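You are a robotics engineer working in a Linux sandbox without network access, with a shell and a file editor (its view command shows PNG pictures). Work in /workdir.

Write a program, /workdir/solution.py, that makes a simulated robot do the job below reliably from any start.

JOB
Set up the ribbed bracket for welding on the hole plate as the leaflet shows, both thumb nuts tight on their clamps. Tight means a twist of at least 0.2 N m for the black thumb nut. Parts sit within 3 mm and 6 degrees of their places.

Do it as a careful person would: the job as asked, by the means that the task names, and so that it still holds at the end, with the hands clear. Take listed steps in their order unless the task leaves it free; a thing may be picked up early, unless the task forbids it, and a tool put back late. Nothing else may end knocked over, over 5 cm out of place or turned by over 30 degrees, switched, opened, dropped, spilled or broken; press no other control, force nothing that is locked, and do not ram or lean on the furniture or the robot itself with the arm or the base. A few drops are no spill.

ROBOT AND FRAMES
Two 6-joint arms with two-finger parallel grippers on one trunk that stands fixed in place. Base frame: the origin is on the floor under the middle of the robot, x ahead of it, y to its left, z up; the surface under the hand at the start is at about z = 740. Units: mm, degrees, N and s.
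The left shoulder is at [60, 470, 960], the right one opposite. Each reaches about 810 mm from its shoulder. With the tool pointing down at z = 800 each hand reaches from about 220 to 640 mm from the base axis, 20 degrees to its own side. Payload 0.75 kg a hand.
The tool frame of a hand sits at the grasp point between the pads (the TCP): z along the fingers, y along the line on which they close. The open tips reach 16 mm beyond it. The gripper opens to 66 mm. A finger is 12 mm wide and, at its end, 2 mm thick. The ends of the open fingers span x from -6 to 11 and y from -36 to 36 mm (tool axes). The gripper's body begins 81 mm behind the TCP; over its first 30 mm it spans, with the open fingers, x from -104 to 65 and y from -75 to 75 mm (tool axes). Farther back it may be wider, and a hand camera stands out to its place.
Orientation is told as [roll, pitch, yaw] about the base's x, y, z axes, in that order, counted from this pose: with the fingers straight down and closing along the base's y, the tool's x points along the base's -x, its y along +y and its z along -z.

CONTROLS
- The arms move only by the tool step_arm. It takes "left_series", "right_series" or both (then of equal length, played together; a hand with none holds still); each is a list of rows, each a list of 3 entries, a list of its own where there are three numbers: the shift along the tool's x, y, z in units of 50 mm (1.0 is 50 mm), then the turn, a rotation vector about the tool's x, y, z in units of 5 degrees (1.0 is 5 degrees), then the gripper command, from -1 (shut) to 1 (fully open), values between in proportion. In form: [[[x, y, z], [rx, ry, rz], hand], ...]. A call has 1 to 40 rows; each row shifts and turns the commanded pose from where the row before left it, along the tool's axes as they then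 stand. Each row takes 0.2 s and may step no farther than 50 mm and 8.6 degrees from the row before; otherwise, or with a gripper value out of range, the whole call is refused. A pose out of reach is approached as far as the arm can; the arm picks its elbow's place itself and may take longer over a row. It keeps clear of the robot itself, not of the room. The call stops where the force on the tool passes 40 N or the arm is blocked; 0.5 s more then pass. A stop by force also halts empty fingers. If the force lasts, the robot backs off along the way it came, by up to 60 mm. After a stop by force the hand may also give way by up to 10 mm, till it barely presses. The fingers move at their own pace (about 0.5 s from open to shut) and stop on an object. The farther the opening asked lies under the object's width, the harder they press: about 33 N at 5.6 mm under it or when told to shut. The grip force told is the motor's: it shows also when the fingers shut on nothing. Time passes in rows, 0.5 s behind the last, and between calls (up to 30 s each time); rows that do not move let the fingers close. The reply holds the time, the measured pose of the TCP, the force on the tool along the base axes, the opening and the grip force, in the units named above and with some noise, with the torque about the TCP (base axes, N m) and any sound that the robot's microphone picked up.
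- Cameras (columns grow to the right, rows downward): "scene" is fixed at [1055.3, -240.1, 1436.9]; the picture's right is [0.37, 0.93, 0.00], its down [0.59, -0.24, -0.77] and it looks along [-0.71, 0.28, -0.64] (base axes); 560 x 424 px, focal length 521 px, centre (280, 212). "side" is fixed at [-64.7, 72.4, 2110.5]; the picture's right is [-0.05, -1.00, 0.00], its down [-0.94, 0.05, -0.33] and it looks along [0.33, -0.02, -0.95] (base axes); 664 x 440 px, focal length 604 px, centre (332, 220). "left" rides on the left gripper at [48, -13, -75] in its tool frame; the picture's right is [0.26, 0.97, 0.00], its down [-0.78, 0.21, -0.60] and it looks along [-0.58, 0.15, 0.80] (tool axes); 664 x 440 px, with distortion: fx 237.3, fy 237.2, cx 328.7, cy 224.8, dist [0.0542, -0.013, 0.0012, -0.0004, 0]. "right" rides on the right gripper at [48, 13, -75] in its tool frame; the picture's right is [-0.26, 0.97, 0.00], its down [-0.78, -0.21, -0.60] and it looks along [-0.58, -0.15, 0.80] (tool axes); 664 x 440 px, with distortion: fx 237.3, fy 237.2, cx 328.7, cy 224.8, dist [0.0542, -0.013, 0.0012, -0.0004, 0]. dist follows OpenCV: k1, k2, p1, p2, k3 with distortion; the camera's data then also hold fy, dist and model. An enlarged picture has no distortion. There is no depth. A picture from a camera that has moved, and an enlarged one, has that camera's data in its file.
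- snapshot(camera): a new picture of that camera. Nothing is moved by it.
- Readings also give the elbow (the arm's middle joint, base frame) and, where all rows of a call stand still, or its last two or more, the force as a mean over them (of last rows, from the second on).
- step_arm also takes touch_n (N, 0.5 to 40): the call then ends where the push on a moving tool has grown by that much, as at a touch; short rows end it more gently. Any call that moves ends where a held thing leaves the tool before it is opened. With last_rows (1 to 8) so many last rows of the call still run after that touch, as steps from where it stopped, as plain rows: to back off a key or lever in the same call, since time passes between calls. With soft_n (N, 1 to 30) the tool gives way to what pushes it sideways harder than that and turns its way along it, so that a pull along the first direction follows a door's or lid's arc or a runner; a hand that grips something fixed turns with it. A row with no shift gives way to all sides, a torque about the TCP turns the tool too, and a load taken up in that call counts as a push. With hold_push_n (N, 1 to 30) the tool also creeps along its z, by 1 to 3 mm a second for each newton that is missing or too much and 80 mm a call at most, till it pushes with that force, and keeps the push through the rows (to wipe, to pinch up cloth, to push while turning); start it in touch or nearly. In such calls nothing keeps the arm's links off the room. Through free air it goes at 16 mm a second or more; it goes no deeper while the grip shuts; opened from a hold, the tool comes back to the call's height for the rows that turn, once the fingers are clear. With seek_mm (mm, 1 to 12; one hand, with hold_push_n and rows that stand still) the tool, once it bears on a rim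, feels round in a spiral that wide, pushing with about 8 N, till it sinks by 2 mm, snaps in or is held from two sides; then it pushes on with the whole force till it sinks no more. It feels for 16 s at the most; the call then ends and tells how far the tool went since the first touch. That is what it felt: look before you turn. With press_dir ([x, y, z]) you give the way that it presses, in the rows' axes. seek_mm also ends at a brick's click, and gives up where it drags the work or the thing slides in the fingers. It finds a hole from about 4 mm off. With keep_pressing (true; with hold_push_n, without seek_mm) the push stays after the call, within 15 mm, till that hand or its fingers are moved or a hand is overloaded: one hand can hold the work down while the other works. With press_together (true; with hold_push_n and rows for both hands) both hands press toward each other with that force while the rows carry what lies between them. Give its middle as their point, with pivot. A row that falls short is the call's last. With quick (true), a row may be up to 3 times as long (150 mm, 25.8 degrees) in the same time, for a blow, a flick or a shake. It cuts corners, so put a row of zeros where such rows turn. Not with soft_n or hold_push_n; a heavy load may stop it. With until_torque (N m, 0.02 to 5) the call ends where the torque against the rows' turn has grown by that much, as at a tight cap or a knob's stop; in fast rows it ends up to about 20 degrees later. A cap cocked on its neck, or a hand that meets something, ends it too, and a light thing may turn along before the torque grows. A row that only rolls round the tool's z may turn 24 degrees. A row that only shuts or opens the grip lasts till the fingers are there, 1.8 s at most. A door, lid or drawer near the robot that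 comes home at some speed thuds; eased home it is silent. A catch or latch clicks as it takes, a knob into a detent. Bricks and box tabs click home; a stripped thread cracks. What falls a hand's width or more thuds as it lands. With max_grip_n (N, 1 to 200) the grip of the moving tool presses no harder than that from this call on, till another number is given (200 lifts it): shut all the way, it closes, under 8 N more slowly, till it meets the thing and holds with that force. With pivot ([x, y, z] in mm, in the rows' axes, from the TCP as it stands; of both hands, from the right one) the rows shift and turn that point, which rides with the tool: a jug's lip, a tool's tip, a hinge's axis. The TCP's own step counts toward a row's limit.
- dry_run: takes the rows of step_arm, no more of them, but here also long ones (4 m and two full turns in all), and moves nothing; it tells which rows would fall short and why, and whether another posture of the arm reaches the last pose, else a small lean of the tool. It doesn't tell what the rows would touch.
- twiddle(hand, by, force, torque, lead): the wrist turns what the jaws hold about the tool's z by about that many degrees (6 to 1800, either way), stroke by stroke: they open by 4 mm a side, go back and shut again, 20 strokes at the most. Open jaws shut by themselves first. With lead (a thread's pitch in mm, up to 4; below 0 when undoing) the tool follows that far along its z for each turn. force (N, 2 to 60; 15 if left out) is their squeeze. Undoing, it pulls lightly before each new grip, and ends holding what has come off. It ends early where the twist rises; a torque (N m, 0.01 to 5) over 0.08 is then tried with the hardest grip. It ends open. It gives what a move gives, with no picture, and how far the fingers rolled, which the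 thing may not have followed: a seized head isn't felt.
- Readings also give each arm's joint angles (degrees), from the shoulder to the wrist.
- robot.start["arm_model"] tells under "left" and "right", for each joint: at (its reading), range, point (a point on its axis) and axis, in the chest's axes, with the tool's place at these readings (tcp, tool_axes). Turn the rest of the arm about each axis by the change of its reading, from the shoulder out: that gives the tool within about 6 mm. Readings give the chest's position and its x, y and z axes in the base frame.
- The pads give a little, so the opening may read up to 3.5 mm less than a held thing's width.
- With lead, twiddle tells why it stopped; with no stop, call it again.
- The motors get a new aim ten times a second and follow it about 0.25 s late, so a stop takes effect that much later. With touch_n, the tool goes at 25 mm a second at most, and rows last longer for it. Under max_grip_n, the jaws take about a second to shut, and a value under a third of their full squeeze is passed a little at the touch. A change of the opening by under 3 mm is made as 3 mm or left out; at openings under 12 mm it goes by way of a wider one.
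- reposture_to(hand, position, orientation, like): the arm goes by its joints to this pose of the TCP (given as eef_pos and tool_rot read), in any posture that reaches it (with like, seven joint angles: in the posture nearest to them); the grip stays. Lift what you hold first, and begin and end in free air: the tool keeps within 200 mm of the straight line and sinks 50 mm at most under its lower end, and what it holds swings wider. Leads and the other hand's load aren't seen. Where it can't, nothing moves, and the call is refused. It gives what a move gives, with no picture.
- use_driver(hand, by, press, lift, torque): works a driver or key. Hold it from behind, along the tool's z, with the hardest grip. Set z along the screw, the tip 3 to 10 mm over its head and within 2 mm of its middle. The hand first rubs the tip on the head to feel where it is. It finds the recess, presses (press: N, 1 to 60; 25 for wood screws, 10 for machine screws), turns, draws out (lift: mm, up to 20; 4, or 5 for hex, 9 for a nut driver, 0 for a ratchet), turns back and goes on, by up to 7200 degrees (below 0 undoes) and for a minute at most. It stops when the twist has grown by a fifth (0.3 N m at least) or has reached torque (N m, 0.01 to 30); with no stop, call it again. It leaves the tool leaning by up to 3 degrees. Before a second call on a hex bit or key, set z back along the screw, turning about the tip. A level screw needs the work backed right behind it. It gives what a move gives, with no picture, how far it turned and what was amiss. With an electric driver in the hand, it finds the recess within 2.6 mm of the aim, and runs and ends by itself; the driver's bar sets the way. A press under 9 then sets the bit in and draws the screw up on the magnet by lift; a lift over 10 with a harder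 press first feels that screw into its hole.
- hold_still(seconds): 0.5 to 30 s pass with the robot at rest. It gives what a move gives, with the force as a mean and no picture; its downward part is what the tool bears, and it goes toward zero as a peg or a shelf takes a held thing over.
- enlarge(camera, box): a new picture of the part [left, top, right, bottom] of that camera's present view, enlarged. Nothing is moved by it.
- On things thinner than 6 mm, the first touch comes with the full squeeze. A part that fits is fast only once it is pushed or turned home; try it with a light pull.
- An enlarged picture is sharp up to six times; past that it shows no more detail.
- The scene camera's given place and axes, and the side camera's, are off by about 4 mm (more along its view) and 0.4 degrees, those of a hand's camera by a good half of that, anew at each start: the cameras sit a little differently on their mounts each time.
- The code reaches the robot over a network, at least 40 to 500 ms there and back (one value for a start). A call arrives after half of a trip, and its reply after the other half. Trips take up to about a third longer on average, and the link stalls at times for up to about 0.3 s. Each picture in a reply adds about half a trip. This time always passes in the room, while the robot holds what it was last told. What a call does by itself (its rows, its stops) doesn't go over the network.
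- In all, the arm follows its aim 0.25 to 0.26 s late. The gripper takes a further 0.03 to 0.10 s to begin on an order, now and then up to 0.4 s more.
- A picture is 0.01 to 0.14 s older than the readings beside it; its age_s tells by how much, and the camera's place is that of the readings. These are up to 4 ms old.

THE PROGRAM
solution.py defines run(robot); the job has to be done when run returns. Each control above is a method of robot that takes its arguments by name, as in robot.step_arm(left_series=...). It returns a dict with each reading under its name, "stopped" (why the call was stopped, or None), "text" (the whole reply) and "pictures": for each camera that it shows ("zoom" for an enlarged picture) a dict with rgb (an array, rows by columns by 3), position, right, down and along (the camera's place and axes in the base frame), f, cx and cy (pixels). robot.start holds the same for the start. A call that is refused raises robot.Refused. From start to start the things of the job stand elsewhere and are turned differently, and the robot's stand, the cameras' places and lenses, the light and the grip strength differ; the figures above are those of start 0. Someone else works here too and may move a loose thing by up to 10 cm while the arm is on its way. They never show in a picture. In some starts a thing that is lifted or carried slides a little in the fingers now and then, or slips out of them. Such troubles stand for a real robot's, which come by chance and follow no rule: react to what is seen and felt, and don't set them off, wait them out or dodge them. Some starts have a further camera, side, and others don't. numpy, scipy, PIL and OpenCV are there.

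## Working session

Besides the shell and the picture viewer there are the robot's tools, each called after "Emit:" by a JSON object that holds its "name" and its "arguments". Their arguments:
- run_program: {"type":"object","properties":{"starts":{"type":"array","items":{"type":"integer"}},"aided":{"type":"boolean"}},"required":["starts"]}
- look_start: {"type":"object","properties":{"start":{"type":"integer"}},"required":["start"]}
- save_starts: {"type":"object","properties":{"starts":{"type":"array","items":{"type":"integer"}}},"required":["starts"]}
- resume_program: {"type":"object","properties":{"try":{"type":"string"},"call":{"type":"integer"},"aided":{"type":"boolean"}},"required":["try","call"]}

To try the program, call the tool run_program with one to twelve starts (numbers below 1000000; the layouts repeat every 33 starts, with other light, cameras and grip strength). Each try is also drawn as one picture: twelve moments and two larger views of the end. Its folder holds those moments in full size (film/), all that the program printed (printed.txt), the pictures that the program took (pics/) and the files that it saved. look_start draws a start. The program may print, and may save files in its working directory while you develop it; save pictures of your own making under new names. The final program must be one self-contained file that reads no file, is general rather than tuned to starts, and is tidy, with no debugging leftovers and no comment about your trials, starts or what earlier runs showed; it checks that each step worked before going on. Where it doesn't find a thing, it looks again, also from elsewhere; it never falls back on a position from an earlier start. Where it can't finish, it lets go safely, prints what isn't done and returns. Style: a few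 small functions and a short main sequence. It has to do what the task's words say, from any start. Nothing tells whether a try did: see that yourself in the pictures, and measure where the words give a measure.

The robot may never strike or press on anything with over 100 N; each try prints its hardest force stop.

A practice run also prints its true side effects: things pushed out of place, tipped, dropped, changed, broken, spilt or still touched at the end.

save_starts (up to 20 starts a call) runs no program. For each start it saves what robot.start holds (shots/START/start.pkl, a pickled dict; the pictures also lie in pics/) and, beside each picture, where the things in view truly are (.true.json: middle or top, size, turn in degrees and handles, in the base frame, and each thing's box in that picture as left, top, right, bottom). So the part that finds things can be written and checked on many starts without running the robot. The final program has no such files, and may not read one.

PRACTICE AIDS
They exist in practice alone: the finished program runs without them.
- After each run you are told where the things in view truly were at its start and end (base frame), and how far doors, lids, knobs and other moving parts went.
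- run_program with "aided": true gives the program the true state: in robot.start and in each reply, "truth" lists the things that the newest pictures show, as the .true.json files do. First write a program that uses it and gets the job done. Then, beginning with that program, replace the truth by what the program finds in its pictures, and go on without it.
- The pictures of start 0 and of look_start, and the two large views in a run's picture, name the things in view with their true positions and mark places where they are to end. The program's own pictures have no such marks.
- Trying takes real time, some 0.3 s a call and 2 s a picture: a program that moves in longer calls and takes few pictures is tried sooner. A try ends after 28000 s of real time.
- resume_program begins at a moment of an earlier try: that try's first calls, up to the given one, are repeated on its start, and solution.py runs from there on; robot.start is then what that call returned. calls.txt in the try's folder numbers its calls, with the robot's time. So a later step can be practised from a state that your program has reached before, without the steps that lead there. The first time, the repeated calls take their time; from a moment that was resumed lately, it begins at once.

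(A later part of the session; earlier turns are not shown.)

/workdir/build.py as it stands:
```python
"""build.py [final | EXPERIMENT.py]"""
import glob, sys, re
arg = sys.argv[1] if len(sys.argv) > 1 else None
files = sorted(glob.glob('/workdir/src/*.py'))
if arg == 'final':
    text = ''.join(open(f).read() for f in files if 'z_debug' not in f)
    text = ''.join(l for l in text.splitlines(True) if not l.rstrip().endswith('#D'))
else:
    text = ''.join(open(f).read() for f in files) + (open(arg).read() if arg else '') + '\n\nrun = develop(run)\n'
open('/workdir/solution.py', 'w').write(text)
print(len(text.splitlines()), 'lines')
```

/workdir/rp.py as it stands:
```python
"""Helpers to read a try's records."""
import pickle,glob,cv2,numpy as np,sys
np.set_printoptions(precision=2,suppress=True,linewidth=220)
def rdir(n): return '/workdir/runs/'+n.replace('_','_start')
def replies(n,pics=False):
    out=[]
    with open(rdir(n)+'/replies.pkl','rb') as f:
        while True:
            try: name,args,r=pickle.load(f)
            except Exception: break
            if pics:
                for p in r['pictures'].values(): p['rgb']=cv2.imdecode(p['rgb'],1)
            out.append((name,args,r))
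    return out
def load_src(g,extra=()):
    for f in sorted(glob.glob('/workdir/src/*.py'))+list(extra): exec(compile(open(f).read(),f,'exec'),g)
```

View /workdir/start0/pics/000_scene.png

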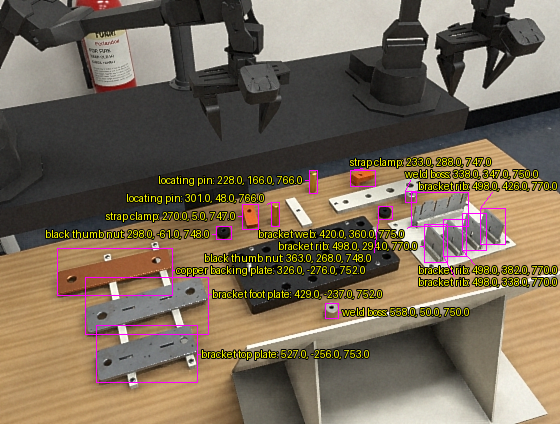

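```bash
cd /workdir; export OMP_NUM_THREADS=1; cat tmp/sv.py; cat tmp/p4.py; cat tmp/p5.py; python3 build.py; time python3 tmp/p1.py 0 1 2 3 4 5 6 7 8 9 10 11 12 13 14 15 16 17 18 19
```

```text
import sys; sys.path.insert(0,'/workdir'); sys.path.insert(0,'/workdir/tmp')
from rp import *
from lay import truth as layout
load_src(globals())
Cell,install,prepare=RealCell,real_install,real_prepare
NAMES={'copper backing plate':COPPER,'bracket foot plate':FOOT,'bracket top plate':TOP,'bracket web':WEB,'bracket rib':RIB,'locating pin':PIN,'weld boss':BOSS,'strap clamp':CLAMP,'black thumb nut':NUT}
def things(s):
    T=layout(s); w=[t for t in T if 'web' in t['name']][0]['centre']; O=np.array([w[0]+20,w[1]-290,765])
    return O,[(NAMES[t['name']],np.array(t['centre'])-O,t['yaw'],t['tilt']) for t in T]
def views(run,s):
    out=[]
    for v in pickle.load(open(f'/workdir/runs/{run}_start{s}/survey.pkl','rb'))['views']:
        V=View(v['pic'],v['pose']); V.clear=v['clear']; out.append(V)
    return out
STARTS=[0,1,3,5,7,8,9,10,12,14]
exec(open('/workdir/tmp/p1.py').read().split("if __name__")[0])
def picks(cell,part,grasps,relief=True):
    rel=cell.relief(part,also=[part.body]) if relief else None
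    return [(lambda c,t:f"{a.name[0]} {c.min():.1f}"+(f"({angle(t[c.argmin()][:3,2],-UP):.0f})" if np.isfinite(c.min()) else ''))(*grasp_costs(a,part.kind,part.pose,grasps,rel)) for a in cell.arms]
for s in map(int,sys.argv[1:]):
    cell=truecell(s); bare={p:picks(cell,p,p.kind.grasps) for p in cell.parts}; free={p:picks(cell,p,p.kind.grasps,False) for p in cell.parts}
    for kind,places in LEAFLET:
        for place in places:
            part=min((p for p in cell.parts if p.kind is kind and p.place is None),key=lambda p:p.middle[1])
            now=picks(cell,part,kind.grasps); fin=[f"{a.name[0]} {finish_costs(cell,a,part,place,kind.grasps)[0].min():.1f}" for a in cell.arms]
            val=lambda L:min(float(x.split()[1].split('(')[0]) for x in L)
            if max(val(now),val(fin))>4.5: print(s,kind.name,part.middle.round(),'no relief',free[part],'bare',bare[part],'now',now,'finish',fin)
            part.pose=part.place=place
exec(open('/workdir/tmp/p4.py').read().split("for s in map")[0])
def G(kind,pt,w,d,op,closing=SAME):
    gs=[g for g in pinches(pt,w,d,closing,pitches=range(-60,61,3))]
    for g in gs: g.opening=min(w+op,66)
    return gs
NUT.turns=turn(2,np.arange(0,360,7.5))
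for s,kind in ((1,NUT),(2,NUT),(11,NUT),(13,NUT),(14,NUT),(15,NUT),(11,CLAMP)):
    cell=truecell(s); part=max((p for p in cell.parts if p.kind is kind),key=lambda p:p.middle[0])
    if kind is NUT: V={f'z{z} d{d} o{op}':G(kind,(0,0,z),27.4,d,op) for z,d,op in((11,3,13),(13,4,10),(16,4.5,10),(18.5,4,8))}
    else: V={f'x{x} z{z} d{d} o{op}':G(kind,(x,0,z),24,d,op) for x in(-10,6,28) for z,d,op in((15.5,3,13),(21,4.5,10))}|{f'L z{z}':G(kind,(8.5,0,z),55,3,10,ACROSS)+G(kind,(8.5,0,z),55,3,10,inv(ACROSS)) for z in(15,20)}
    print(s,part.middle.round(),rotvec(part.pose[:3,:3]).round(),{k:[x for x in picks(cell,part,g) if 'inf' not in x] for k,g in V.items()})
cell=truecell(14); place=LEAFLET[3][1][0]; arm=cell.arms[1]
for g in CLAMP.grasps:
    t=place@g.pose; lean=angle(t[:3,2],-UP)
    if 35<lean<61 and arm.solve(t)[2]>8: print(g.width,round(lean),arm.solve(t).round(),tool_costs(arm,t[None],g.opening,None),(cell.relief().room(apply(t,gripper_skin(g.opening)))-SKIN_ROOM).min())
1962 lines
0 [440.  70.] pin 0.7 r 20>20 | pin 0.0 l 0>0 | copper 3.7 r 35>35 | foot 2.6 r 35>35 | clamp 0.1 r 1>10 | clamp 10.0 l 15>15 SET DOWN | nut 0.2 r 10>10 | nut 0.0 l 0>0 | web 0.1 l 5>5 | rib 1.1 l 15>15 | rib 0.8 l 15>15 | rib 0.8 l 15>15 | rib 0.8 l 15>15 | top 2.8 r 35>35 | boss 5.4 l 25>25 | boss 0.1 l 5>5
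1 [ 540. -130.] pin 0.2 r 10>10 | pin 2.4 r 30>30 | copper 1.7 r 15>15 | foot 1.0 r 15>15 | clamp 0.1 r 1>10 | clamp 6.9 l 29>40 | nut 0.0 r 0>0 | nut inf | web 9.4 l 20>20 HAND OVER | rib 10.5 l 30>30 HAND OVER | rib 10.1 l 30>30 HAND OVER | rib 10.0 l 30>30 HAND OVER | rib 10.1 l 30>30 HAND OVER | top inf | boss 11.8 l 40>50 SET DOWN | boss 5.0 l 45>45
2 [540. -30.] pin 7.2 l 10>10 SET DOWN | pin 1.5 l 30>30 | copper 3.8 r 35>35 | foot 3.2 r 35>35 | clamp 0.5 r 1>10 | clamp 7.3 r 1>1 SET DOWN | nut 0.4 r 10>10 | nut 12.3 l 35>35 | web 5.4 l 40>40 | rib 10.1 l 30>30 HAND OVER | rib 10.5 l 30>30 HAND OVER | rib 6.5 l 40>40 | rib 4.2 l 30>30 | top inf | boss 2.0 r 30>30 | boss 2.0 l 30>30
3 [490.  20.] pin 2.8 l 30>30 | pin 0.2 l 10>10 | copper 3.4 r 35>35 | foot 3.5 r 30>30 | clamp 0.2 r 1>10 | clamp 0.1 l 1>10 | nut 2.0 r 25>25 | nut 1.7 l 25>25 | web 1.5 l 25>25 | rib 4.5 l 30>30 | rib 2.8 l 25>25 | rib 2.3 l 25>25 | rib 1.6 l 15>15 | top 5.0 r 37>30 | boss 0.9 r 20>20 | boss 1.4 l 25>25
4 [540. -80.] pin 0.3 r 10>10 | pin 2.4 l 30>30 | copper 2.3 r 25>25 | foot 2.1 r 20>20 | clamp 6.4 l 5>1 SET DOWN | clamp 4.3 l 19>30 | nut 0.2 r 5>5 | nut 2.6 l 35>35 | web 9.8 l 20>20 HAND OVER | rib 10.0 l 30>30 HAND OVER | rib 10.0 l 30>30 HAND OVER | rib 10.2 l 30>30 HAND OVER | rib 8.6 l 50>50 | top 2.2 r 25>25 | boss 0.5 r 15>15 | boss 2.1 r 30>30
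5 [440.  70.] pin 3.2 l 20>20 | pin 0.0 l 0>0 | copper 3.2 r 30>30 | foot 2.6 r 35>35 | clamp 0.4 r 9>20 | clamp 0.1 l 2>0 | nut 1.2 r 20>20 | nut 1.4 l 25>25 | web 0.1 l 5>5 | rib 1.1 l 15>15 | rib 0.8 l 15>15 | rib 0.8 l 15>15 | rib 0.8 l 15>15 | top 2.8 r 35>35 | boss 2.5 l 25>25 | boss 0.0 l 0>0
6 [440.  70.] pin 0.7 l 20>20 | pin 0.0 l 0>0 | copper 3.2 r 30>30 | foot 2.6 r 35>35 | clamp 0.4 r 9>20 | clamp 10.0 l 15>15 SET DOWN | nut 0.2 r 10>10 | nut 0.1 l 5>5 | web 0.1 l 5>5 | rib 1.1 l 15>15 | rib 0.8 l 15>15 | rib 0.8 l 15>15 | rib 0.8 l 15>15 | top 3.2 r 35>35 | boss 2.0 r 30>30 | boss 0.0 l 0>0
7 [440.  70.] pin 0.7 l 20>20 | pin 0.0 l 0>0 | copper 3.2 r 30>30 | foot 2.6 r 30>30 | clamp 0.2 r 1>10 | clamp 0.7 l 9>10 | nut 0.2 r 10>10 | nut 0.4 l 15>15 | web 0.1 l 5>5 | rib 1.1 l 15>15 | rib 0.8 l 15>15 | rib 0.8 l 15>15 | rib 0.8 l 15>15 | top 2.8 r 35>35 | boss 6.1 l 20>20 | boss 0.2 l 5>5
8 [540.  70.] pin 2.4 l 30>30 | pin 1.9 l 30>30 | copper 12.6 r 30>30 HAND OVER 4s | foot 12.0 r 30>30 HAND OVER 4s | clamp 2.0 r 19>30 | clamp 0.2 l 1>10 | nut 1.7 r 25>25 | nut 0.2 l 5>5 | web 1.9 l 25>25 | rib 3.7 l 30>30 | rib 2.4 l 25>25 | rib 2.0 l 25>25 | rib 2.0 l 20>20 | top 17.1 r 35>35 HAND OVER 4s | boss 2.3 l 30>30 | boss 0.7 l 15>15
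9 [440.  70.] pin 1.4 l 20>20 | pin 0.8 l 20>20 | copper 4.0 r 30>30 | foot 2.6 r 35>35 | clamp 4.2 r 39>50 | clamp 0.2 l 1>0 | nut 0.2 r 10>10 | nut 0.0 l 0>0 | web 0.1 l 5>5 | rib 1.1 l 15>15 | rib 0.8 l 15>15 | rib 0.8 l 15>15 | rib 0.8 l 15>15 | top 2.8 r 35>35 | boss 2.0 l 20>20 | boss 0.6 l 10>10
10 [490.  20.] pin 0.7 r 20>20 | pin 0.4 l 10>10 | copper 3.2 r 30>30 | foot 2.6 r 30>30 | clamp 2.4 r 19>30 | clamp 0.1 l 1>10 | nut 0.2 r 10>10 | nut 0.6 l 15>15 | web 1.5 l 25>25 | rib 4.5 l 30>30 | rib 2.8 l 25>25 | rib 2.3 l 25>25 | rib 1.6 l 15>15 | top 4.5 r 42>35 | boss 4.6 l 30>60 | boss 4.9 l 25>25
11 [540.  20.] pin 1.3 r 20>20 | pin 0.7 l 20>20 | copper 6.9 r 45>45 | foot 7.2 r 40>40 | clamp inf | clamp 0.8 l 20>20 | nut 2.1 r 30>30 | nut inf | web 3.5 l 35>35 | rib 7.6 l 45>45 | rib 4.9 l 30>30 | rib 3.1 l 25>25 | rib 2.2 l 25>25 | top 7.0 r 45>45 | boss 1.8 r 25>25 | boss 1.1 l 20>20
12 [490.  20.] pin 2.6 l 30>30 | pin 0.4 l 10>10 | copper 3.2 r 30>30 | foot 3.3 r 30>30 | clamp 0.3 r 1>10 | clamp 2.3 l 1>10 | nut 0.3 r 10>10 | nut 0.1 l 5>5 | web 1.5 l 25>25 | rib 4.5 l 30>30 | rib 2.8 l 25>25 | rib 2.3 l 25>25 | rib 1.6 l 15>15 | top 3.9 r 36>30 | boss 2.8 l 35>35 | boss 0.4 l 15>15
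13 [490.  70.] pin 1.5 l 30>30 | pin 0.2 l 0>0 | copper 5.7 r 45>45 | foot 5.8 r 40>40 | clamp 2.4 r 1>10 | clamp 0.1 l 1>10 | nut 8.9 l 45>45 | nut 0.0 l 0>0 | web 0.7 l 15>15 | rib 2.3 l 25>25 | rib 2.1 l 20>20 | rib 1.5 l 15>15 | rib 1.3 l 15>15 | top 14.0 r 42>35 | boss 1.3 l 25>25 | boss 0.2 l 5>5
14 [590.  70.] pin 4.0 l 40>40 | pin 0.9 l 20>20 | copper 16.6 r 30>30 HAND OVER 3s | foot 15.5 r 30>30 HAND OVER 3s | clamp inf | clamp 7.8 r 19>19 SET DOWN | nut 3.4 r 40>40 | nut 11.1 l 30>30 | web 4.8 l 35>35 | rib 6.6 l 40>40 | rib 4.5 l 30>30 | rib 3.0 l 25>25 | rib 2.1 l 25>25 | top inf | boss 5.2 r 45>45 | boss 1.4 l 25>25
15 [490.  20.] pin 1.6 r 30>30 | pin 0.2 l 10>10 | copper 3.8 r 35>35 | foot 2.6 r 30>30 | clamp 0.5 r 1>10 | clamp 1.9 l 19>30 | nut 0.2 r 10>10 | nut 15.7 r 40>40 SET DOWN | web 1.5 l 25>25 | rib 4.5 l 30>30 | rib 2.8 l 25>25 | rib 2.3 l 25>25 | rib 1.6 l 15>15 | top 2.8 r 30>30 | boss 0.9 r 20>20 | boss 1.4 l 25>25
16 [490.  20.] pin 2.6 l 30>30 | pin 0.2 l 10>10 | copper 3.2 r 30>30 | foot 2.6 r 30>30 | clamp 0.2 r 1>10 | clamp 3.2 l 14>25 | nut 0.2 r 10>10 | nut 8.6 r 35>35 SET DOWN | web 1.5 l 25>25 | rib 4.5 l 30>30 | rib 2.8 l 25>25 | rib 2.3 l 25>25 | rib 1.6 l 15>15 | top 4.9 r 42>35 | boss 4.0 l 30>30 | boss 0.4 l 15>15
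17 [440.  20.] pin 0.7 r 20>20 | pin 0.0 l 0>0 | copper 2.3 r 15>15 | foot 1.2 r 20>20 | clamp 9.2 r 41>41 SET DOWN | clamp 0.5 l 1>0 | nut 0.8 r 20>20 | nut 0.0 l 5>5 | web 0.6 l 15>15 | rib 2.5 l 20>20 | rib 1.5 l 15>15 | rib 0.9 l 15>15 | rib 0.8 l 15>15 | top 1.4 r 25>25 | boss 1.5 l 25>25 | boss 0.1 l 5>5
18 [440.  70.] pin 0.7 l 20>20 | pin 0.2 l 10>10 | copper 3.3 r 30>30 | foot 2.6 r 35>35 | clamp 0.2 r 1>10 | clamp 0.1 l 5>0 | nut 0.2 r 10>10 | nut 1.1 l 20>20 | web 0.1 l 5>5 | rib 1.1 l 15>15 | rib 0.8 l 15>15 | rib 0.8 l 15>15 | rib 0.8 l 15>15 | top 4.5 r 36>30 | boss 0.7 l 15>15 | boss 0.5 l 15>15
19 [490. -80.] pin 2.7 r 30>30 | pin 1.4 r 20>20 | copper 1.7 r 15>15 | foot 1.1 r 15>15 | clamp 0.1 r 1>10 | clamp 6.9 r 1>1 SET DOWN | nut 0.0 r 0>0 | nut 3.3 r 35>35 | web 4.7 l 40>40 | rib 10.0 l 30>30 HAND OVER | rib 10.0 l 30>30 HAND OVER | rib 8.9 l 50>50 | rib 5.3 l 35>35 | top 1.2 r 4>10 | boss 6.9 l 50>50 | boss 2.0 l 30>30
real	2m6.670s
user	1m41.086s
sys	0m8.776s
```

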